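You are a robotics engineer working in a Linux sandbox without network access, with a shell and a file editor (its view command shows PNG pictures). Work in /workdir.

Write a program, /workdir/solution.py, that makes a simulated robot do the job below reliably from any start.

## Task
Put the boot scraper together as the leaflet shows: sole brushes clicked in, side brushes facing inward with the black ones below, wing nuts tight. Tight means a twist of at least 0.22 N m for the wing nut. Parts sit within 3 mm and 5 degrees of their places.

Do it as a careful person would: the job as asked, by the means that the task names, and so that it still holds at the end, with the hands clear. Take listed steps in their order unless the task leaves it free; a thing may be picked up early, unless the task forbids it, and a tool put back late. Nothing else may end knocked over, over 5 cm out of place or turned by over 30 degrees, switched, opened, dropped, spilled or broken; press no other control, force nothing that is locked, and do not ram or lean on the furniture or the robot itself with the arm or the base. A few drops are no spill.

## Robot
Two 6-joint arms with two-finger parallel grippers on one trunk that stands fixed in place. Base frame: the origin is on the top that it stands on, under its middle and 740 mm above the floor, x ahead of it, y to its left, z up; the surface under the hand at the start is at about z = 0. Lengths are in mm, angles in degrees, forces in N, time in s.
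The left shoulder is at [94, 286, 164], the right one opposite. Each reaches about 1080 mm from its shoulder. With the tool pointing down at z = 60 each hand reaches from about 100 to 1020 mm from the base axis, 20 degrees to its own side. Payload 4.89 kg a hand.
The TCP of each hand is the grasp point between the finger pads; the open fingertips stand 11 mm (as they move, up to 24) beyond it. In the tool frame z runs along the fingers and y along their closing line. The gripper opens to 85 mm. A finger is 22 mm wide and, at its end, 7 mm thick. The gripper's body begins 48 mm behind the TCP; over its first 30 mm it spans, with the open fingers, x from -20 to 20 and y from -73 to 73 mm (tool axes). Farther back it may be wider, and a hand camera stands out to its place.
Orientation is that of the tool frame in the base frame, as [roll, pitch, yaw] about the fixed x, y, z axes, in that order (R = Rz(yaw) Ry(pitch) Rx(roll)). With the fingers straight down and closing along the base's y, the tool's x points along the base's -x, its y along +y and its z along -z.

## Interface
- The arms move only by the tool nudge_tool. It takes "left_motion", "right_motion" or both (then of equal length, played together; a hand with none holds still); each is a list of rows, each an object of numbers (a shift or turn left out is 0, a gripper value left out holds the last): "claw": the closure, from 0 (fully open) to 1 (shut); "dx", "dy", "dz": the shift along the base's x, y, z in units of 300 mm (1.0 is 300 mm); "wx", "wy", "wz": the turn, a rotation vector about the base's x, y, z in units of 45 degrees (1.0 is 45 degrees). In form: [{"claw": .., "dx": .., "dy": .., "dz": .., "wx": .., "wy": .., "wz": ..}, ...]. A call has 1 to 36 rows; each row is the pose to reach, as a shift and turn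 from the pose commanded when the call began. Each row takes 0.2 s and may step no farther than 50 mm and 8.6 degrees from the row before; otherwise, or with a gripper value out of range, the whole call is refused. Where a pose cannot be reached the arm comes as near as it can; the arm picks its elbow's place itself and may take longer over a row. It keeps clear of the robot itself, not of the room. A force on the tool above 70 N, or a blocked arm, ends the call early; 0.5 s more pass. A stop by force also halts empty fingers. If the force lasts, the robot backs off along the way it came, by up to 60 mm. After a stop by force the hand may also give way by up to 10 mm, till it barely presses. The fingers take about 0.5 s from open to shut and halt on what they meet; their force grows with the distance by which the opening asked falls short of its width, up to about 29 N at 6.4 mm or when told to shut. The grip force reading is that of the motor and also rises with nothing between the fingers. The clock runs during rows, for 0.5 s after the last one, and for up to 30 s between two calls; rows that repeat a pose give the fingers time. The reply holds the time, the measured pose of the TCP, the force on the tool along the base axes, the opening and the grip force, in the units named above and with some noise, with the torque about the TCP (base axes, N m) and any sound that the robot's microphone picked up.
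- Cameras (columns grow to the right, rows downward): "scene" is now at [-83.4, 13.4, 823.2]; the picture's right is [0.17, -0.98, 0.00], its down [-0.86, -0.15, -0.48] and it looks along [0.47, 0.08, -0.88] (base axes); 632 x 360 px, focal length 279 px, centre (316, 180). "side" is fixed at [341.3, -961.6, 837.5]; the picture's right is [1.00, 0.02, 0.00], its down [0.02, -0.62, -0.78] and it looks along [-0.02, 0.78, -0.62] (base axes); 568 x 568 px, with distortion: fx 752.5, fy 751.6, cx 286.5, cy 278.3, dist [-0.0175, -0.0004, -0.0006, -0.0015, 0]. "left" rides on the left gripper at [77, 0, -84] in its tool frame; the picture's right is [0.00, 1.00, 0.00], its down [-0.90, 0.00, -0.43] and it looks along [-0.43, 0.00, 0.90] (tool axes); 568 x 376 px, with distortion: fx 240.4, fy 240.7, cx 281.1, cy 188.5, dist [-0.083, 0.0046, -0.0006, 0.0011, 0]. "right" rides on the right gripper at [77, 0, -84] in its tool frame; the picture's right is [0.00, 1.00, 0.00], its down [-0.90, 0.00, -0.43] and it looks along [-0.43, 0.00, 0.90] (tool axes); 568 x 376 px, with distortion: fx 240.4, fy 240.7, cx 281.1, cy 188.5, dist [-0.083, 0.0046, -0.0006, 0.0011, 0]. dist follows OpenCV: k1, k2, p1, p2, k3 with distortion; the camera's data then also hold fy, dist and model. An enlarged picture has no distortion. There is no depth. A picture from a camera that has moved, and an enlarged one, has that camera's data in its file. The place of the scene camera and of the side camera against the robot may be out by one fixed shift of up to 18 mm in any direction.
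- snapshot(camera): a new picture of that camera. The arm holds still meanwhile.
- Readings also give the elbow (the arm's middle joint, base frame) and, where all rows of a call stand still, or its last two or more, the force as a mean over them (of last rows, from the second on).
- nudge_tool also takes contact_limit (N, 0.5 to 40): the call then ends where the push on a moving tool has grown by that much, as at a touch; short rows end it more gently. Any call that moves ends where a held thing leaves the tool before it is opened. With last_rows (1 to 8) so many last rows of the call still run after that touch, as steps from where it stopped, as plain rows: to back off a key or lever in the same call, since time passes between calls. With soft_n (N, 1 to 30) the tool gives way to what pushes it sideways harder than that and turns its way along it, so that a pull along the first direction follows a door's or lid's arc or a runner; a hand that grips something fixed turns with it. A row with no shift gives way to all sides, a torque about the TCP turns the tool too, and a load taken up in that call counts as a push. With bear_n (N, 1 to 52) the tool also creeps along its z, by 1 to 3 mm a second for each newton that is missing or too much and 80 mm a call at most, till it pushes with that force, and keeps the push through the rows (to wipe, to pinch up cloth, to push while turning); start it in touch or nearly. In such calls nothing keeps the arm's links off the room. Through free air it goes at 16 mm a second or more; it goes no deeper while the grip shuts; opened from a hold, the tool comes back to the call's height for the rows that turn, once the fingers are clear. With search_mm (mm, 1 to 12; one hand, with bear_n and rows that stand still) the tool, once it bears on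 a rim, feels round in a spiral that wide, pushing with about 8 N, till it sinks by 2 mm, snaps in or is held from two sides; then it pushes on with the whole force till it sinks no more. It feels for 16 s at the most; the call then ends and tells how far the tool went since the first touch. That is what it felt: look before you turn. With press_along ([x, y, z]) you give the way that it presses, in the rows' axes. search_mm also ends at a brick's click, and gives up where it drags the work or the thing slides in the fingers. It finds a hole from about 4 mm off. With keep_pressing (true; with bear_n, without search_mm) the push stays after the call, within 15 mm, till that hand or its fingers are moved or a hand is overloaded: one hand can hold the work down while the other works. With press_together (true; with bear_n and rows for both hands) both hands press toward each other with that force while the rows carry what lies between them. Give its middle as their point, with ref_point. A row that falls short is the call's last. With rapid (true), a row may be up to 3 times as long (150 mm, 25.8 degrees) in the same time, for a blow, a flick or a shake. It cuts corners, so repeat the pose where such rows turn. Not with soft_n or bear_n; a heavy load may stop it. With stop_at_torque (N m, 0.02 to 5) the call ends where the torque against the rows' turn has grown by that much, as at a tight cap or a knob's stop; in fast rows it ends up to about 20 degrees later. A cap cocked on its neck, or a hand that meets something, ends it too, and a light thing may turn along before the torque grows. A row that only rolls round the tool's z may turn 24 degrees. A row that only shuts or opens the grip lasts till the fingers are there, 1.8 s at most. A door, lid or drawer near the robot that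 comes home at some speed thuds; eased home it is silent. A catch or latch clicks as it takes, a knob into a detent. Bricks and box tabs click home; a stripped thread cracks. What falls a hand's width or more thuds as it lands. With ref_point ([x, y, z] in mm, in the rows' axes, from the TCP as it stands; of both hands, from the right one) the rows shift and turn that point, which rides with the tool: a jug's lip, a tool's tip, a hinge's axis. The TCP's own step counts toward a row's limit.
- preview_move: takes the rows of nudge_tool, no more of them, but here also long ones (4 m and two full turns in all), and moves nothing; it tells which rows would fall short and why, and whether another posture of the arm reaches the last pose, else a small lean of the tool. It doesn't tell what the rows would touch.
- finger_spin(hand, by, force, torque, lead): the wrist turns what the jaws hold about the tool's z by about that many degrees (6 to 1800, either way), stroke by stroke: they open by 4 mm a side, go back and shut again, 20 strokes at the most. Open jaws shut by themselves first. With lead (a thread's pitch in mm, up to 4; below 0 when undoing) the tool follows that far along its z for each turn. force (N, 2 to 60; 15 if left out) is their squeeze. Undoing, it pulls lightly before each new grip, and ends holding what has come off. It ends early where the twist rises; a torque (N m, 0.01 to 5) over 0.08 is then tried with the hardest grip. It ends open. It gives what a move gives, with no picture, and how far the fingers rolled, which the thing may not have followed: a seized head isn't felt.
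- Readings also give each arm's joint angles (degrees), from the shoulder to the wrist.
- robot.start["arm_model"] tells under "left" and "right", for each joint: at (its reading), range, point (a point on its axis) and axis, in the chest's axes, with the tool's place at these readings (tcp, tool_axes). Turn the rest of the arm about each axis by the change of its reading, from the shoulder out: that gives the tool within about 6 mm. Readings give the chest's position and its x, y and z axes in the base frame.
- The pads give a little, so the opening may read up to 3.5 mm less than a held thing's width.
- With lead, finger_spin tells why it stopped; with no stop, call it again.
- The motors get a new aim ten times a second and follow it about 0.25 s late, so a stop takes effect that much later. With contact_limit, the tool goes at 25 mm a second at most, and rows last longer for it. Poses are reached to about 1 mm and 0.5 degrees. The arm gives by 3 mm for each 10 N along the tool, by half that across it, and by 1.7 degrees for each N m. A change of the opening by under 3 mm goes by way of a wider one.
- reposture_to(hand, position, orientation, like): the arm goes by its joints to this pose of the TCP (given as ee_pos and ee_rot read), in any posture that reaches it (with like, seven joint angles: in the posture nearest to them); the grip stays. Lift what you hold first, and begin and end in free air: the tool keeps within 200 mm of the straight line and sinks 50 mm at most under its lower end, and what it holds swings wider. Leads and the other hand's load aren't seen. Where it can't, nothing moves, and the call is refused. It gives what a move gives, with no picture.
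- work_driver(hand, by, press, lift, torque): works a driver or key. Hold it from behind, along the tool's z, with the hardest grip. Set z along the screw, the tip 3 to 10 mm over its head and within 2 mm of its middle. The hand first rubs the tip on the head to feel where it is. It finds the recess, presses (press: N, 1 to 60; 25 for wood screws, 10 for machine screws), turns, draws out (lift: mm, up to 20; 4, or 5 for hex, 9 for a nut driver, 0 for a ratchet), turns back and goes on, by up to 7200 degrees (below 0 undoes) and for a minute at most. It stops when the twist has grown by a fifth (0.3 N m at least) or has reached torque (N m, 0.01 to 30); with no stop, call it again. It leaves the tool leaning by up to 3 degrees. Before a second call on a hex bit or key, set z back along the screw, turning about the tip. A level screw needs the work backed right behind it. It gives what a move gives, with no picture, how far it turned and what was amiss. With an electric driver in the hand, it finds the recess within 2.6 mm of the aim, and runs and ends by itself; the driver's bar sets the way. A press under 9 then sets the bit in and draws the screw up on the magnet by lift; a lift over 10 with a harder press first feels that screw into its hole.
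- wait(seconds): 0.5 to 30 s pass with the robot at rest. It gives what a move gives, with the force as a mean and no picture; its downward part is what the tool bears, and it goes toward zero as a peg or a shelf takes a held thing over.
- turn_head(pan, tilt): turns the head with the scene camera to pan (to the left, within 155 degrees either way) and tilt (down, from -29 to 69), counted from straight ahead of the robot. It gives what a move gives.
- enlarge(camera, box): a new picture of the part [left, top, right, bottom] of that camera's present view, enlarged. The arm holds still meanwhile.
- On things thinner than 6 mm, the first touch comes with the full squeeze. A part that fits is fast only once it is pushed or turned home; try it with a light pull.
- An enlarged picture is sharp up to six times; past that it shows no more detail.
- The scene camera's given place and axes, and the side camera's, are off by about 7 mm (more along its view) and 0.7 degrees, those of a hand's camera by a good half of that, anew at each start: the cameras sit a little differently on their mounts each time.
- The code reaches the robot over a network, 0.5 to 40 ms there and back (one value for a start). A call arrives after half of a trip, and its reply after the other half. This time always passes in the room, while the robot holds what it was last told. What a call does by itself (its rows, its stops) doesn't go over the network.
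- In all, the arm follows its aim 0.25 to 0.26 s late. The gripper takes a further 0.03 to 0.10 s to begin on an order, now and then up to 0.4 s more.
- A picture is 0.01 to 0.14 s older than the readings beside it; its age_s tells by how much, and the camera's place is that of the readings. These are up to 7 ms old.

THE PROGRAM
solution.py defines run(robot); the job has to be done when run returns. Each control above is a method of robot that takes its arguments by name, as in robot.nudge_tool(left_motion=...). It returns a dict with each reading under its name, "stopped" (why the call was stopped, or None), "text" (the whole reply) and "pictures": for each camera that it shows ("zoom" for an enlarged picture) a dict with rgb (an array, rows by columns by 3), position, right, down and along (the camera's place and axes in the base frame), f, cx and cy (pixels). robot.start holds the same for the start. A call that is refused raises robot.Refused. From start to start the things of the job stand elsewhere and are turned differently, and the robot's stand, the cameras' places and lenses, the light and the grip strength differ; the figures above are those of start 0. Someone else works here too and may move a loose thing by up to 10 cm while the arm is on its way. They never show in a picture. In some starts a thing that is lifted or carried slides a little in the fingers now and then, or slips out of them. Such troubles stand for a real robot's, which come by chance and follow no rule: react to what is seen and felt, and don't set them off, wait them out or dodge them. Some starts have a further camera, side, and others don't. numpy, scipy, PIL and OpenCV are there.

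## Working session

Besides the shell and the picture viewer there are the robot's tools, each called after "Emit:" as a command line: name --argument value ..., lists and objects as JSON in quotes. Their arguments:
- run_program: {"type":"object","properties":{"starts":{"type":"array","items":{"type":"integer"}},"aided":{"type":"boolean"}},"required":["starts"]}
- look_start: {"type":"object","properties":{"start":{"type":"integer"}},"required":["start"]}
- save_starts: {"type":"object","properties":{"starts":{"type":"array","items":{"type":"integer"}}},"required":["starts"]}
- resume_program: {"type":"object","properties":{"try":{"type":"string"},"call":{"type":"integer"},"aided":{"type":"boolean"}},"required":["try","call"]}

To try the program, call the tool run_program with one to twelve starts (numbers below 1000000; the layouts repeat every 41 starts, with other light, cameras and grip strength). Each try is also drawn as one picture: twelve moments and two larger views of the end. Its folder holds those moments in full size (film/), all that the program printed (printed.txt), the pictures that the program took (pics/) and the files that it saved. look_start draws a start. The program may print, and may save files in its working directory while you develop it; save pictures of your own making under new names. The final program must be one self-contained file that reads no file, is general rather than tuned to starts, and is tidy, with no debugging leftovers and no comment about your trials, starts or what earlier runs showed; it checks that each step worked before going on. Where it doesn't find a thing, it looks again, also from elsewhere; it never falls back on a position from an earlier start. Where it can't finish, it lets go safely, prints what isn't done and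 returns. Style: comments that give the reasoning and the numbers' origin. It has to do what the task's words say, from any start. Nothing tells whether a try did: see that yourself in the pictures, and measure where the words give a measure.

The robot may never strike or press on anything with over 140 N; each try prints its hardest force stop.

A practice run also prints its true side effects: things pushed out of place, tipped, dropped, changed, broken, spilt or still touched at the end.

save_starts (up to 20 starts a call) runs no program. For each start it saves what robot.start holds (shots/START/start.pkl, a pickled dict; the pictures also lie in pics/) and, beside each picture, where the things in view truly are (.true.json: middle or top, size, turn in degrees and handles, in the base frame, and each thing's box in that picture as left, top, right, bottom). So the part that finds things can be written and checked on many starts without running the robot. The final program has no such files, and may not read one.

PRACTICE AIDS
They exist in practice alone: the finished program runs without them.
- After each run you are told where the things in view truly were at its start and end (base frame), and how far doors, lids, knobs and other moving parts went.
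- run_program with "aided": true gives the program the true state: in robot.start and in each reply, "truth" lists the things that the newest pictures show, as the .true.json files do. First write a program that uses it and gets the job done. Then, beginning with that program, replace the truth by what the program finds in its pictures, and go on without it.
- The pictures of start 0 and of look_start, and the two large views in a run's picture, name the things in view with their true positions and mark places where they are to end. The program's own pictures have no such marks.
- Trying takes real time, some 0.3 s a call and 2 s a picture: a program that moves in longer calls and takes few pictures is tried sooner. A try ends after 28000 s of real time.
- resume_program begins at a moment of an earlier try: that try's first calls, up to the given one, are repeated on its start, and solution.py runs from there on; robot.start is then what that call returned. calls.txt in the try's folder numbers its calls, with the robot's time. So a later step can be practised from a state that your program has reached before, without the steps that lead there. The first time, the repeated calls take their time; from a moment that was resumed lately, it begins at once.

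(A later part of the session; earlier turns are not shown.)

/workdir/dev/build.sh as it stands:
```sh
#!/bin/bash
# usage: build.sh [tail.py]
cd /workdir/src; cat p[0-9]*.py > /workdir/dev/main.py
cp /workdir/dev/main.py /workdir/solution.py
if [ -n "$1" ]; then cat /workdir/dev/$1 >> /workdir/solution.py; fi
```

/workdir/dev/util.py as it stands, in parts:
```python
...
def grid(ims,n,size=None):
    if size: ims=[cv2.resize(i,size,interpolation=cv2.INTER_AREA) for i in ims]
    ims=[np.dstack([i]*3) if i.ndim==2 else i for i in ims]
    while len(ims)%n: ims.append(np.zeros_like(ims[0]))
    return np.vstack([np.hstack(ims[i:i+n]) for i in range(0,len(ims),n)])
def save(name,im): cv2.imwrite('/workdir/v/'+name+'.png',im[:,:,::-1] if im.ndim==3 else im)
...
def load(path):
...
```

```bash
cd /workdir; cat src/p5_things.py src/p6_find.py src/p7_fit.py
```

```text
# ---------------------------------------------------------------- the kit

@dataclass(frozen=True)
class Kind:
    """Sizes as measured on the parts; the fingers always close across the width."""
    name: str
    length: float
    width: float
    height: float
    opening: float  # of the fingers on their way down
    tips: float  # height of the fingertips over the part's underside in the grip


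# The tips keep above the fences (6 high), the bar's slots (20) and the sole brushes beside
# the black side brushes (8); sleeves and nuts are held low, where they stay upright best.
SOLE = Kind("sole brush", 130, 36, 36, 52, 5.0)
BAR = Kind("scraper bar", 130, 12, 42, 30, 17.5)
SLEEVE = Kind("sleeve", 18, 18, 28, 36, 4.0)
BLACK = Kind("black side brush", 156, 53, 26, 66, 11.0)
YELLOW = Kind("yellow side brush", 156, 53, 26, 66, 11.0)
NUT = Kind("wing nut", 39, 17, 21, 34, 3.0)
KIT = {SOLE: 2, BAR: 1, SLEEVE: 4, BLACK: 2, YELLOW: 2, NUT: 4}

# In the frame of the base: x along its long side, y away from the end with the bar's slots.
PLATE_SIZE, PLATE_TOP, STUD_TOP = (244, 200), 13.0, 100.4
STUDS = np.array([[-95, -35], [-95, 65], [95, -35], [95, 65]], float)


@dataclass
class Thing:
    """A part or the base. yaw runs along its length; a side brush's bristles point left of it."""
    kind: Kind
    xy: np.ndarray
    yaw: float
    z: float = 0.0  # of its underside
    score: float = 0.0

    def points(self, local):
        """Points given in the thing's own frame, in the robot's."""
        return np.r_[self.xy, self.z] + np.asarray(local, float) @ about_z(self.yaw).T

    def corners(self, spare=0.0):
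        half = np.array([self.kind.length / 2 + spare, self.kind.width / 2 + spare])
        return self.points(list(itertools.product(*np.outer(half, (-1, 1)), (0, self.kind.height))))

    def box(self):
        return box(self.xy, self.yaw, self.kind.length, self.kind.width, self.z + self.kind.height)


BASE = Kind("base", *PLATE_SIZE, PLATE_TOP, 0, 0)


def stud_tops(base):
    return base.points(np.c_[STUDS, np.full(4, STUD_TOP)])


class Room:
    """All that the arms have to keep clear of, as boxes."""

    def __init__(self):
        self.corner = None  # of the table; walls rise right behind its far and its left edge
        self.fixtures = []
        self.base = None
        self.loose = []

    def boxes(self, without=None):
        far, left = self.corner + 8
        boxes = [box((far + 500, 0), 0, 1000, 5000, 5000), box((0, left + 500), 0, 5000, 1000, 5000),
                 box((0, 0), 0, 150, 150, 135), box((-60, 0), 0, 170, 130, 900)]  # the head's mast
        boxes += self.fixtures + [part.box() for part in self.loose if part is not without]
        if self.base:
            # The base is taken to be as full as it will be at the end.
            full = [((0, 0), *PLATE_SIZE, PLATE_TOP), ((0, 21), 98, 130, 50), ((0, -81), 144, 24, 56),
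                    ((-81.5, 15), 53, 156, 94), ((81.5, 15), 53, 156, 94)]
            full += [(stud, 34, 34, 115) for stud in STUDS]
            boxes += [box(self.base.points([*xy, 0]), self.base.yaw, *size) for xy, *size in full]
        return np.array(boxes)


# ---------------------------------------------------------------- finding things by their colours

def ramp(value, low, high):
    return np.clip((value - low) / (high - low), 0, 1)


def surfaces(tint):
    """How much each cell looks like each material, 0 to 1.

    Red and blue tint against the table's, as measured: wood 0.16, -0.18; yellow bristles and brass
    0.17, -0.7; steel -0.05, 0.16; paper -0.04, 0.12; the base -0.26, 0.05; red bristles 0.2 to
    0.7, -0.2. Bristles that are black or red are also darker than any shadow.
    """
    red, blue, light = np.moveaxis(tint, -1, 0)
    dark, golden, green = ramp(light, -0.8, -1.15), ramp(blue, -0.3, -0.45), ramp(red, -0.12, -0.19)
    table = ramp(np.hypot(red, blue), 0.09, 0.045) * ramp(light, -1.6, -1.2)
    return {"table": table,
            "green": green * ramp(blue, 0.2, 0.14),
            "ground": np.maximum(table, green),
            "gap": 0.4 + 0.6 * np.maximum(table, green),  # may hold a neighbour's side, seen at a slant
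            "grey": ramp(blue - red, 0.05, 0.14) * (1 - green) * ramp(light, -1.3, -1.0),
            "wood": ramp(red, 0.06, 0.11) * ramp(red, 0.32, 0.26) * (1 - golden) * ramp(light, -1.4, -1.0),
            "golden": golden * ramp(red, 0.42, 0.3),
            "black": dark * ramp(red, 0.15, 0.06) * (1 - green),
            "red": dark * ramp(red, 0.06, 0.16) * ramp(blue, -0.6, -0.4),
            "filled": 1 - table}


def grid(xs, ys):
    return np.array(list(itertools.product(xs, ys)), float)


def spread(half, count):
    return np.linspace(-half, half, count)


def ring(radius, count=12):
    return radius * heading(np.arange(count) * 360 / count)


def frame(half_length, half_width, count):
    return np.r_[grid(spread(half_length, count), (-half_width, half_width)),
                 grid((-half_length, half_length), spread(half_width * 0.6, count))]


def side_brush_pattern(bristles):
    return 24, 360, [(bristles, grid(spread(68, 9), (4, 13, 22))), ("wood", grid(spread(74, 8), (-23, -13, -4))),
                     ("gap", np.r_[grid((-85, 85), (-20, -6, 10)), grid(spread(60, 4), (-34, 34))])]


# For each kind: the height at which it is looked for, the turn after which it looks the same, and
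# the places in its own frame that have to show a certain material.
PATTERNS = {
    BASE: (13, 180, [("green", frame(115, 94, 7)), ("filled", grid(spread(90, 4), spread(70, 4))),
                     ("table", frame(129, 107, 7))]),
    BLACK: side_brush_pattern("black"),
    YELLOW: side_brush_pattern("golden"),
    SOLE: (28, 180, [("red", grid(spread(57, 9), (-12, 0, 12))), ("gap", frame(74, 26, 4))]),
    BAR: (42, 180, [("grey", grid(spread(62, 14), (0,))), ("ground", grid(spread(55, 5), (-13,))),
                    ("ground", grid(spread(55, 5), (13,))), ("ground", grid((-72, 72, -80, 80), (0,)))]),
    NUT: (13, 180, [("golden", ring(5.5, 8)), ("golden", grid((-16, -12, 12, 16), (0,))),
                    ("ground", np.r_[grid((-16, 16), (-10, 10)), grid((0,), (-15, 15)), grid((-28, 28), (0,))])]),
    SLEEVE: (28, 0, [("grey", ring(6.5)), ("ground", ring(14))]),
}
LEAST_MATCH = 0.3  # product of a pattern's shares; parts give 0.5 and more


def find(kind, pictures, centre, reach, taken, z=0.0):
    """Things of a kind with their middle within reach of a point, to a few mm, the best first.

    Places inside the boxes of taken are left out.
    """
    height, period, pattern = PATTERNS[kind]
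    cell = float(np.clip(kind.width / 12, 1.5, 4))
    half = reach + 0.8 * kind.length + 20
    plan = Plan(pictures, centre - half, centre + half, z + height, cell)
    looks = {name: np.where(plan.seen, look, 0.3).astype(np.float32) for name, look in surfaces(plan.tint).items()}

    def match(places, yaws):
        """The score at each place for each yaw."""
        scores = 1.0
        for name, points in pattern:
            at = (places[:, None, None] + points @ about_z(yaws)[:, :2, :2].swapaxes(1, 2) - plan.low) / cell
            shares = cv2.remap(looks[name], at.reshape(len(places), -1, 2).astype(np.float32),
                               None, cv2.INTER_LINEAR)
            scores = scores * shares.reshape(at.shape[:-1]).mean(-1)
        return scores

    size = int(min(kind.width, 100) / cell) | 1
    likely = (cv2.blur(looks[pattern[0][0]] * plan.seen, (size, size)) > 0.12) & (norm(plan.xy - centre) < reach)
    spacing = 1 if kind in (SLEEVE, BAR) else 2
    if spacing == 1:  # small steel parts stand in the open, unlike the like-coloured paper
        likely &= cv2.blur(looks["ground"], (3 * size, 3 * size)) > 0.45
    places = plan.xy[::spacing, ::spacing][likely[::spacing, ::spacing]]
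    places = places[box_distance(on_table(places) + height * UP / 4, taken) > 0]
    yaw_step = 300 * spacing * cell / 2.5 / kind.length
    yaws = np.arange(0, period or 1, yaw_step)
    if not len(places):
        return []
    scores = np.concatenate([match(chunk, yaws) for chunk in np.array_split(places, len(places) // 500 + 1)])
    found = []
    while scores.max() > LEAST_MATCH / 2 and len(found) < 8:
        place, yaw = np.unravel_index(scores.argmax(), scores.shape)
        near = places[place] + grid(spread(4 * cell, 13), spread(4 * cell, 13))
        turns = yaws[yaw] + spread(yaw_step, 9) * bool(period)
        fine = match(near, turns)
        weights = np.maximum(fine - 0.93 * fine.max(), 0)  # the middle of a flat top
        thing = Thing(kind, weights.sum(1) @ near / weights.sum(), weights.sum(0) @ turns / weights.sum(),
                      z, float(fine.max()))
        scores[box_distance(on_table(places), [thing.box()]) < kind.width / 2] = 0
        scores[place] = 0
        found.append(thing)
    return sorted((thing for thing in found if thing.score > LEAST_MATCH), key=lambda thing: -thing.score)


def easels(plan):
    """Wedges for the leaflets, which lean back on easels that reach to the table's far edge."""
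    wedges = []
    for patch in plan.patches(~plan.bare & plan.seen, 70, 10000):
        if patch[:, 0].max() > plan.xy[..., 0].max() - 30:
            yaw = wrap(cv2.minAreaRect(patch.astype(np.float32))[2], 90)
            yaw = yaw if abs(yaw) < 15 and np.ptp(patch[:, 1]) > 350 else 0.0
            local = patch @ about_z(yaw)[:2, :2]
            front = np.percentile(local[:, 0], 0.3) - plan.cell
            sides = local[local[:, 0] < front + 120, 1]  # farther back, the sheet hides more than it covers
            right, left = min(sides.min(), sides.max() - 420), sides.max()
            # The sheet is 420 wide and rises 265 over 193.
            middle = about_z(yaw)[:2, :2] @ [front + 193 / 2, (left + right) / 2]
            wedges.append(box(middle, yaw, 193, left - right + 2 * plan.cell, 265, wedge=True))
            wedges.append(box(middle + 125 * heading(yaw), yaw, 60, left - right, 265))
    return wedges


def clutter(plan, known):
    """Boxes round whatever else lies on the table, taken to be as high as the highest loose part."""
    other = ~plan.bare & plan.seen
    other[other] = box_distance(on_table(plan.xy[other]), known) > 14
    shapes = [cv2.minAreaRect(patch.astype(np.float32)) for patch in plan.patches(other, 8, 150)]
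    return [box(middle, yaw, size[0] + 6, size[1] + 6, 42) for middle, size, yaw in shapes]


def sort_out(candidates, wanted):
    """The likeliest things that don't overlap, the big ones first, as many as are wanted of a kind."""
    kept = []
    for thing in sorted(candidates, key=lambda thing: -thing.score - thing.kind.width / 100):
        free = all(box_distance(on_table(thing.xy), [other.box()]) > thing.kind.width / 3
                   for other in kept if other.kind is not BASE or thing.z == 0)
        if free and sum(other.kind is thing.kind for other in kept) < wanted.get(thing.kind, 0):
            kept.append(thing)
    return kept


# ---------------------------------------------------------------- measuring things by their edges

def line_edge(start, end, z, count, weight=1.0, foot=None):
    """Rows of x, y, z, z of the foot, outward normal and weight; the outside is on the right.

    An edge with a foot is an outline: seen from its outside, it lies at the foot of the upright face.
    """
    along = np.subtract(end, start)
    normal = np.array([along[1], -along[0]]) / norm(along)
    rest = [z, z if foot is None else foot, *normal, weight / count]
    return np.c_[np.linspace(start, end, count), np.tile(rest, (count, 1))]


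def round_edge(centre, radius, z, weight=1.0, foot=None, angles=np.arange(0, 360, 10)):
    rest = np.ones((len(angles), 1))
    return np.c_[centre + radius * heading(angles), z * rest, (z if foot is None else foot) * rest,
                 heading(angles), weight / len(angles) * rest]


def both_ends(edges):
    """The edges, and the same turned by half a turn."""
    return np.r_[edges, edges * [-1, -1, 1, 1, -1, -1, 1]]


@dataclass(frozen=True, eq=False)
class Outline:
    """Edges of a thing. inside tells which way the tints change on entering it, if that is known."""
    edges: np.ndarray
    inside: tuple = None
    blur: float = 0.25


HUB_ANGLES = np.r_[25:156:10]
SIDE_BRUSH_OUTLINE = Outline(np.r_[round_edge((-50, -13.5), 5, 26), round_edge((50, -13.5), 5, 26),
                                   line_edge((-70, -0.5), (70, -0.5), 26, 30, 0.5)], blur=0.5)
OUTLINES = {
    BLACK: SIDE_BRUSH_OUTLINE,
    YELLOW: SIDE_BRUSH_OUTLINE,
    SOLE: Outline(both_ends(np.r_[line_edge((65, -15), (65, 15), 16, 25, foot=0),
                                  line_edge((-55, -18), (62, -18), 16, 40, foot=0)]), (1, -0.7, 0), 0.5),
    BAR: Outline(both_ends(np.r_[line_edge((65, -2), (65, 2), 42, 9, 0.5),
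                                 line_edge((-60, -2.8), (60, -2.8), 42, 40)]), (-1, 1, 0), 0.4),
    SLEEVE: Outline(np.r_[round_edge((0, 0), 8.9, 28), round_edge((0, 0), 4.6, 28, 0.6)]),
    NUT: Outline(both_ends(np.r_[round_edge((0, 0), 8.4, 10.5, foot=0, angles=HUB_ANGLES),
                                 line_edge((11, -2), (17, -2), 17, 6, 0.15, foot=10),
                                 line_edge((17, 2), (11, 2), 17, 6, 0.15, foot=10)]), (0.1, -0.35, 0)),
}
# A stud's top is a plain disc: an edge round it, and none inside.
STUD_OUTLINE = Outline(np.r_[round_edge((0, 0), 3, 0), round_edge((0, 0), 1.9, 0, -0.5),
                             round_edge((0, 0), 0.9, 0, -0.3)], blur=0.15)


def measure(picture, thing, outline, reach, turn=0.0):
    """The thing moved to where its edges fit the picture best, with the fit as its score (0 to 1).

    reach is how far to search, along and across the thing, and turn by how many degrees.
    """
    pixel = picture.pixel_size(thing.points(outline.edges[:, :3]).mean(0))
    reach = np.broadcast_to(np.asarray(reach, float), 2)
    radius = norm(outline.edges[:, :2]).max()
    step = max(1.5 * outline.blur, pixel, reach.max() / 20)
    spans, score = np.r_[reach, np.radians(turn) * radius], 0.0
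    while step > 0.015:
        if step >= outline.blur / 3 or not score:
            blur = max(max(outline.blur, 0.7 * step) / pixel, 0.9)
            tint = tints(cv2.GaussianBlur(picture.rgb.astype(np.float32), (0, 0), blur) + 8)
            tint = tint * [2, 2, 1] if outline.inside is None else tint @ np.array(outline.inside)[:, None]
            # Scaled so that a clean step of the tints by 1 gives 1, whatever the blur.
            slopes = [2.5 * blur * slope.astype(np.float32) for slope in np.gradient(tint, axis=(1, 0))]
        local, foot = outline.edges[:, :3].copy(), outline.edges[:, 3]
        normals, weights = on_table(outline.edges[:, 4:6]) @ about_z(thing.yaw).T, outline.edges[:, 6]
        facing = ((picture.place - thing.points(local)) * normals).sum(1) > 0
        local[facing, 2] = foot[facing]
        points = thing.points(local)
        pixels = picture.project(points)
        across = (picture.project(points + np.cross(UP, normals)) - pixels) @ [[0, -1], [1, 0]]
        across *= np.sign((across * (picture.project(points + normals) - pixels)).sum(1))[:, None] / norm(across)[:, None]
        # How the pixels move for a mm along, a mm across, and a turn by a mm at the radius.
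        motions = [on_table(heading(thing.yaw)), on_table(heading(thing.yaw + 90)),
                   np.cross(UP, points - on_table(thing.xy)) / radius]
        moves = np.stack([(picture.project(points + m) - picture.project(points - m)) / 2 for m in motions])
        trials = np.array(list(itertools.product(*[step * np.arange(-n, n + 1) for n in np.ceil(spans / step)])))
        scores = []
        for chunk in np.array_split(trials, len(trials) // 4000 + 1):
            at = (pixels + np.tensordot(chunk, moves, 1)).astype(np.float32)
            change = sum(cv2.remap(slope, at, None, cv2.INTER_LINEAR).reshape(*at.shape[:2], -1)
                         * across[:, axis, None].astype(np.float32) for axis, slope in enumerate(slopes))
            change = norm(change) if outline.inside is None else np.maximum(-change[..., 0], 0)
            scores.append(change / (change + 0.1) @ (weights * picture.shows(points)))
        scores = np.concatenate(scores)
        best, score = trials[scores.argmax()], scores.max() / max(weights[weights > 0].sum(), 1e-9) + 1e-9
        thing = replace(thing, xy=thing.points([*best[:2], 0])[:2], yaw=thing.yaw + np.degrees(best[2] / radius))
        spans, step = np.minimum(spans, step), step / 3
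    return replace(thing, score=float(score))
```

```bash
cd /workdir; cat dev/util.py dev/tail_collect.py dev/t7.py dev/t8.py
```

```text
import numpy as np, cv2, pickle, json, glob, os
from scipy.spatial.transform import Rotation as Rot
def project(pic,P):
    P=np.atleast_2d(P)-pic['position']
    z=P@pic['along']; x=P@pic['right']/z; y=P@pic['down']/z
    bad=z<=0
    if 'dist' in pic and pic['dist'] is not None:
        k1,k2,p1,p2,k3=pic['dist']; r2=x*x+y*y; g=1+k1*r2+k2*r2*r2; bad|=r2>3.5
        x,y=x*g+2*p1*x*y+p2*(r2+2*x*x), y*g+p1*(r2+2*y*y)+2*p2*x*y
    o=np.c_[pic['f']*x+pic['cx'],pic.get('fy',pic['f'])*y+pic['cy']]; o[bad]=-1e4
    return o
def rays(pic,uv):
    uv=np.atleast_2d(np.array(uv,float))
    K=np.array([[pic['f'],0,pic['cx']],[0,pic.get('fy',pic['f']),pic['cy']],[0,0,1]])
    n=cv2.undistortPointsIter(uv[:,None],K,np.array(pic.get('dist',np.zeros(5)),float),None,None,(3,40,1e-9))[:,0]
    return n[:,:1]*pic['right']+n[:,1:]*pic['down']+pic['along']
def onplane(pic,uv,z):
    d=rays(pic,uv); return pic['position']+d*((z-pic['position'][2])/d[:,2:])
def ortho(pic,x0,x1,y0,y1,res,z=0):
    xs=np.arange(x1,x0,-res); ys=np.arange(y1,y0,-res)
    X,Y=np.meshgrid(xs,ys,indexing='ij')
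    uv=project(pic,np.c_[X.ravel(),Y.ravel(),np.full(X.size,z)]).reshape(*X.shape,2).astype(np.float32)
    return cv2.remap(pic['rgb'],uv[...,0],uv[...,1],cv2.INTER_LINEAR)
def loadpic(path):
    d=json.load(open(path[:-4]+'.json'))
    d={k:(np.array(v,float) if isinstance(v,list) else v) for k,v in d.items()}
    d['rgb']=cv2.imread(path)[:,:,::-1].copy(); return d
def start(s): return pickle.load(open(f'/workdir/shots/{s}/start.pkl','rb'))
def truth(s):
    T={}
    for f in glob.glob(f'/workdir/shots/{s}/pics/*.true.json'):
        for t in json.load(open(f))['things']: T[(t['name'],tuple(t['centre']))]=t
    return list(T.values())
def grid(ims,n,size=None):
    if size: ims=[cv2.resize(i,size,interpolation=cv2.INTER_AREA) for i in ims]
    ims=[np.dstack([i]*3) if i.ndim==2 else i for i in ims]
    while len(ims)%n: ims.append(np.zeros_like(ims[0]))
    return np.vstack([np.hstack(ims[i:i+n]) for i in range(0,len(ims),n)])
def save(name,im): cv2.imwrite('/workdir/v/'+name+'.png',im[:,:,::-1] if im.ndim==3 else im)
def unpack(d,cams):
    import main as M
    p=M.Picture.__new__(M.Picture)
    p.rgb=cv2.imdecode(d['img'],1); p.camera=cams[d['side']]
    p.given_place,p.given_axes,p.focal,p.centre,p.distortion=d['place'],d['axes'],d['focal'],d['centre'],d['dist']
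    p.hidden=np.unpackbits(d['hidden'])[:p.rgb.shape[0]*p.rgb.shape[1]].reshape(p.rgb.shape[:2])
    p.meta=d; return p
NAMES={'sole brush':'SOLE','scraper bar':'BAR','spacer sleeve':'SLEEVE','stiff side brush':'BLACK','soft side brush':'YELLOW','wing nut':'NUT','scraper base':'BASE'}
def thing_of(t):
    import main as M
    k=getattr(M,NAMES[t['name']])
    return M.Thing(k,np.array(t['centre'][:2],float),t['yaw']-(90 if k in (M.SOLE,M.BLACK,M.YELLOW) else 0),t['foot_top_z'][0])
def load(path):
    import main as M
    D=pickle.load(open(path,'rb')); cams={'left':M.Camera(),'right':M.Camera()}
    P=[unpack(d,cams) for d in D['pics']]
    for p in P:
        if p.meta['tag']=='first': M.learn_table_tint(p)
    things=[]
    for t in D['truth']:
        t=thing_of(t)
        if not any(o.kind is t.kind and np.linalg.norm(o.xy-t.xy)<10 for o in things): things.append(t)
    return P,things,cams

import pickle, time
OUT=open('log.txt','w',buffering=1)
NAMES={'sole brush':SOLE,'scraper bar':BAR,'spacer sleeve':SLEEVE,'stiff side brush':BLACK,'soft side brush':YELLOW,'wing nut':NUT,'scraper base':BASE}
def thing_of(t):
    k=NAMES[t['name']]
    return Thing(k,np.array(t['centre'][:2],float),t['yaw']-(90 if k in (SOLE,BLACK,YELLOW) else 0),t['foot_top_z'][0])
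class Spy:
    def __init__(s,robot): s.r=robot; s.start=robot.start; s.Refused=robot.Refused; s.truth={}; s.note(robot.start)
    def note(s,r):
        for t in r.get('truth',[]):
            if t['name'] in NAMES: s.truth[(t['name'],round(t['centre'][0]/8),round(t['centre'][1]/8))]=t
        s.last=r
    def __getattr__(s,n):
        def f(**k):
            r=getattr(s.r,n)(**k); s.note(r); return r
        return f
def pack(p,hand,tag,**k):
    return dict(tag=tag,side=hand.side,pose=hand.pose,other=hand.other.pose,width=hand.width,img=cv2.imencode('.jpg',p.rgb,[cv2.IMWRITE_JPEG_QUALITY,98,cv2.IMWRITE_JPEG_SAMPLING_FACTOR,cv2.IMWRITE_JPEG_SAMPLING_FACTOR_444])[1],hidden=np.packbits(p.hidden),
      place=p.given_place,axes=p.given_axes,focal=p.focal,centre=p.centre,dist=p.distortion,**k)
def run(robot):
    robot=Spy(robot); D=[]
    room=Room(); L,R=Hand(robot,'left',room),Hand(robot,'right',room); L.other,R.other=R,L
    first=[h.picture_from(robot.start['pictures'][h.side]) for h in (L,R)]
    for p,h in zip(first,(L,R)): learn_table_tint(p); D.append(pack(p,h,'first'))
    room.corner=table_corner(first); print('corner',room.corner,file=OUT)
    try:
        for h in (L,R):
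            for x,y in ([(520,room.corner[1]-170),(520,room.corner[1]-430),(225,room.corner[1]-430),(225,room.corner[1]-170)] if h is L else [(225,room.corner[1]-690),(520,room.corner[1]-690),(520,room.corner[1]-950),(225,room.corner[1]-950)]):
                t0=time.process_time()
                T=np.array([x,y,20.]); v=h.viewpoint(T,400,300)
                print(h.side,x,y,v,file=OUT)
                if v is None: continue
                h.travel(v[0]); print('  at',np.round(h.pose,1),h.reply['time_s'],time.process_time()-t0,file=OUT)
                D.append(pack(h.snapshot(),h,'survey'))
                p=h.zoom(T+np.c_[190*heading(np.arange(0,360,20)),np.zeros(18)]); print('  zoom',p.rgb.shape,p.focal,file=OUT)
                D.append(pack(p,h,'surveyzoom'))
        things=[]
        for t in robot.truth.values():
            t=thing_of(t)
            if not any(o.kind is t.kind and norm(o.xy-t.xy)<10 for o in things): things.append(t)
        room.base=[t for t in things if t.kind is BASE][0]; room.loose=[t for t in things if t.kind is not BASE]
        far,left=room.corner
        room.fixtures=[box((far-215+15*i+100,y),0,200,450,21*(i+1)) for i in range(13) for y in (left-465,left-1150)]
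        for h in (R,L):
            for yaw,lean,z in ((-100,0,200),(-30,25,200),(30,-10,260),(100,13,190)):
                c=[make_pose(room.base.xy+heading(yaw+dy)*(77-(z+84-100)*np.tan(np.radians(SIGHT-lean)))+heading(a)*r,z+dz,yaw+dy,lean) for dy in (0,-20,20) for r in (0,50,100) for a in range(0,360,60) for dz in (0,60)]
                cost=[abs(dy)+r+dz for dy in (0,-20,20) for r in (0,50,100) for a in range(0,360,60) for dz in (0,60)]
                c=h.arm.unwound(c); i=h.first_clear(c,cost); print('cal',h.side,yaw,None if i is None else cost[i],file=OUT)
                if i is None: continue
                h.travel(c[i]); D.append(pack(h.snapshot(),h,'base'))
                view=h.view(h.pose)
                for k,s in enumerate(stud_tops(room.base)):
                    if view.shows(s): D.append(pack(h.zoom([s]),h,'stud',k=k))
            for t in sorted(room.loose,key=lambda t:t.xy[1]):
                if (t.xy[1]>room.base.xy[1])!=(h is L): continue
                yaws=range(0,360,30) if t.kind is SLEEVE else (t.yaw,t.yaw+180)
                c=[make_pose(t.xy,TRAVEL_Z,y,l,r) for y in yaws for l in (0,-15,15,-30,30) for r in (0,-15,15)]
                c=h.arm.unwound(c); cost=norm(c[:,3:5])+.05*np.abs(c[:,5]-h.pose[5]); i=h.first_clear(c,cost)
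                print('look',h.side,t.kind.name,t.xy,None if i is None else np.round(c[i]),file=OUT)
                if i is None: continue
                try: h.travel(c[i],t.kind.opening)
                except Trouble as e: print(e,h.reply['text'],file=OUT); continue
                D.append(pack(h.snapshot(),h,'look',kind=t.kind.name,xy=t.xy,yaw=t.yaw))
                D.append(pack(h.zoom(t.corners(15)),h,'lookzoom',kind=t.kind.name,xy=t.xy,yaw=t.yaw))
    finally:
        pickle.dump(dict(pics=D,truth=list(robot.truth.values())),open('data.pkl','wb'))
        print('cpu',time.process_time(),file=OUT)
from util import *
import main as M, time,sys
np.set_printoptions(precision=2,suppress=True,linewidth=170)
ok={}; bad={}; tm={}; miss=[]
for s in (0,1,2,3,4,5,6,7,9,12,14,16,17,18):
    P,T,c=load(f'../data/look{s}.pkl')
    S=[p for p in P if p.meta['tag'] in('survey','surveyzoom')]
    corner=M.table_corner(P[:2]); got=set()
    for a,b in zip(S[::2],S[1::2]):
        d=b.rays(np.array([[284.,188]]))[0]; cen=(b.place-d*(b.place[2]-20)/d[2])[:2]
        for kind in M.PATTERNS:
            t0=time.time(); F=M.find(kind,[a,b],cen,235); tm[kind.name]=tm.get(kind.name,0)+time.time()-t0
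            for f in F:
                m=[t for t in T if t.kind is kind and np.linalg.norm(t.xy-f.xy)<20]
                if m:
                    t=m[0]; per=M.PATTERNS[kind][1]; got.add(id(t))
                    ok.setdefault(kind.name,[]).append((f.score,np.linalg.norm(t.xy-f.xy),abs(M.wrap(t.yaw-f.yaw,per)) if per else 0)); t.score=max(t.score,f.score)
                else: bad.setdefault(kind.name,[]).append((round(f.score,2),s,np.round(f.xy-corner).tolist()))
    miss+=[(s,t.kind.name,t.xy.tolist(),round(t.score,2)) for t in T if t.score<.5]
for k,v in ok.items():
    v=np.array(v); print('%18s'%k,len(v),*[np.percentile(v[:,i],[0,10,50,90,100]) for i in range(3)],'t %.2f'%(tm[k]/14)); print('      bad',len(bad.get(k,[])),sorted(bad.get(k,[]))[::-1][:7])
print(miss)
from util import *
import main as M, time,sys
from scipy.optimize import least_squares
np.set_printoptions(precision=2,suppress=True,linewidth=170)
cal={}; ims=[]; sc=[]
for s in (0,1,2,3,4,5,6,7,9,12,14,16,17,18):
    P,T,c=load(f'../data/look{s}.pkl')
    base=[t for t in T if t.kind is M.BASE][0]; obs=[]; t0=time.time()
    for p in P:
        if p.meta['tag']=='stud':
            S=M.stud_tops(base)[p.meta['k']]
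            m=M.measure(p,M.Thing(M.BASE,S[:2],0,S[2]),M.STUD_OUTLINE,10); u=p.project(np.r_[m.xy,S[2]])
            obs.append((p,p.meta['k'],u,m.score))
    t1=time.time()
    def f(x):
        c['left'].mount=x[:6]; c['right'].mount=x[6:12]; S=M.stud_tops(M.Thing(M.BASE,x[12:14],x[14],x[15]))
        return np.concatenate([(p.project(S[k])-u)*p.pixel_size(S[k]) for p,k,u,_ in obs]+[x[:12]/np.tile([4,4,4,.5,.5,.5],2)*.15,[x[15]*.15]])
    r=least_squares(f,np.r_[np.zeros(12),base.xy,base.yaw,0],loss='cauchy',f_scale=.3)
    e=np.linalg.norm(r.fun[:-13].reshape(-1,2),axis=1); cal[s]=r.x
    print(s,len(obs),'%.1fs'%(t1-t0),r.x[:12],r.x[12:14]-base.xy,'%.2f %.2f'%(r.x[14]-base.yaw,r.x[15]),'res',np.percentile(e,[50,90,100]))
    for (p,k,u,q),ee in zip(obs,e):
        sc.append((q,ee))
        if ee>.7 or q<.35:
            im=cv2.getRectSubPix(p.rgb,(160,160),tuple(map(float,u))); cv2.circle(im,(80,80),2,(255,0,0),-1); cv2.putText(im,'%d %.2f %.1f'%(s,q,ee),(2,12),0,.4,(255,255,0)); ims.append(im)
sc=np.array(sc); print(np.percentile(sc[sc[:,1]<.7,0],[0,2,10,50,90]),np.sort(sc[sc[:,1]>=.7,0]))
save('a',grid(ims[:40],10)); pickle.dump(cal,open('cal.pkl','wb'))
```

View /workdir/start0/pics/000_side.png

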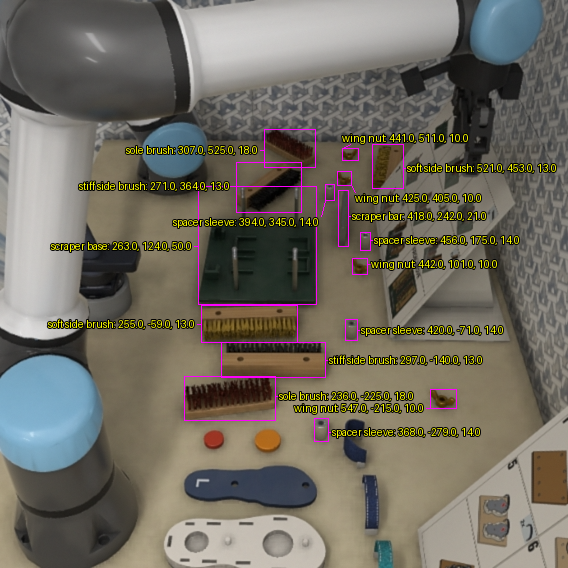

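```bash
cd /workdir; ls runs shots pics start0 start0/pics; wc -l dev/base0.py dev/base1.py; cat dev/base1.py | head -150; ls runs/013* | head -20
```

```text
pics:

runs:
002_start0
003_start0
004_start0
004_start2
004_start6
005_start0
006_start0
007_start0
008_start0
009_start0
010_start0
011_start0
012_start0
012_start18
013_start1
013_start12
013_start14
013_start16
013_start17
013_start2
013_start3
013_start4
013_start5
013_start6
013_start7
013_start9

shots:
0
1
10
11
12
13
14
15
16
17
18
19
2
3
4
5
6
7
8
9

start0:
pics

start0/pics:
000_left.json
000_left.png
000_right.json
000_right.png
000_scene.json
000_scene.png
000_side.json
000_side.png
  65 dev/base0.py
  53 dev/base1.py
 118 total
import numpy as np, time, json, pickle, cv2
from scipy.spatial.transform import Rotation as Rot
def Rdown(yaw, lean=0.0):
    return (Rot.from_euler('z', yaw, degrees=True)*Rot.from_euler('y',180+lean,degrees=True)).as_matrix()
def Rz(a): return Rot.from_euler('z',a,degrees=True).as_matrix()
def rv(R): return Rot.from_matrix(R).as_rotvec(degrees=True)
def mat(w): return Rot.from_rotvec(w,degrees=True).as_matrix()
def cl(w): return float(1-w/85)
def tip(w): return 11+57.15*(np.cos(np.arcsin((w/2-5.75)/57.15))-0.766)
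OUT=open('log.txt','w',buffering=1)
class Arm:
    def __init__(s, robot, side):
        s.robot=robot; s.side=side; s.r=robot.start; s.cmd=s.pose()
    def pose(s):
        return np.array(s.r[s.side+'_ee_pos'],float), Rot.from_euler('xyz',s.r[s.side+'_ee_rot'],degrees=True).as_matrix()
    def send(s,steps,claw=None,**kw):
        rows=[dict(zip(('dx','dy','dz','wx','wy','wz'),[float(v) for v in np.array(r)/[300,300,300,45,45,45]]),**({} if claw is None else {'claw':claw})) for r in steps]
        s.r=s.robot.nudge_tool(**{s.side+'_motion':rows},**kw)
        e=np.array(steps[-1],float)
        s.cmd=(s.cmd[0]+e[:3],mat(e[3:])@s.cmd[1])
        if s.r['stopped'] or kw: s.cmd=s.pose()
        return s.r
    def go(s,p,R,claw=None,fine=False,**kw):
        d=np.r_[np.array(p,float)-s.cmd[0],rv(R@s.cmd[1].T)]
        L=max(np.linalg.norm(d[:3]),np.linalg.norm(d[3:])*45/8,1e-6)
        left=[0]; st=1.0 if fine else 45
        while left[-1]+st<L: left.append(left[-1]+st); st=min(45,st*1.5)
        return s.send([d*(1-l/L) for l in left[::-1]],claw,**kw)
    def exact(s,p,R,claw=None,tol=.55):
        s.go(p,R,claw,fine=True)
        for i in range(8):
            q,S=s.pose(); e=np.r_[p-q,rv(R@S.T)]; et=np.r_[S.T@e[:3],S.T@e[3:]]
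            if np.abs(et[:2]).max()<tol and abs(et[2])<1.1 and np.abs(et[3:]).max()<.31: break
            s.send([e*.7])
        print('  exact',i,np.round(et,2),file=OUT)
    def still(s,n=1,claw=None,**kw): return s.send([np.zeros(6)]*n,claw,**kw)
    def up(s,dz,**kw): return s.go(s.cmd[0]+[0,0,dz],s.cmd[1],**kw)
    def b(s,tag=''):
        r=s.r; k=s.side
        print(tag,r['time_s'],r[k+'_ee_pos'],r[k+'_ee_rot'],'F',r[k+'_wrist_force'],'M',r[k+'_moment'],'w',r[k+'_gripper_width'],r[k+'_gripper_force'],[l for l in r['text'].split('\n') if not l.startswith(('left','right','chest','head pan','time_s'))],file=OUT)
    def F(s): return s.r[s.side+'_wrist_force'][2]
    def tr(s,name,near,box=(130,100,430,376)):
        T=s.robot.enlarge(camera=s.side,box=list(box))['truth']
        t=[t for t in T if t['name']==name]
        if not t: return
        t=min(t,key=lambda t:np.linalg.norm(np.array(t['centre'][:2])-near[:2])); print('   truth',{k:v for k,v in t.items() if k!='size'},file=OUT); return t
C=np.array([262.56,124.32,0]); B=Rz(-90.04)
def pick(A,xy,yaw,z,w,Z=170):
    p=np.r_[xy,z]; R=Rdown(yaw)
    A.go(np.r_[xy,Z],R,claw=cl(w)); A.exact(p,R)
    A.still(claw=1); A.b('shut'); off=A.pose()[1].T@(np.r_[xy,0]-A.pose()[0]); off[1:]=0
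    A.up(Z-z); A.b('up')
    return off
runs/013_start1:
calls.txt
data.pkl
film
film.png
log.txt
pics
printed.txt
solution.py

runs/013_start12:
calls.txt
data.pkl
film
film.png
log.txt
pics
printed.txt
solution.py
```

```bash
cd /workdir/dev; ./build.sh; cat > t9.py <<'E'
from util import *
P,T,c=load('../data/look0.pkl')
S=[p for p in P if p.meta['tag']=='survey']
save('a',grid([p.rgb for p in S],3))
S=[p for p in P if p.meta['tag']=='lookzoom']
save('b',grid([p.rgb for p in S],4,(426,283)))
E
python3 t9.py
```

```text
(no output)
```

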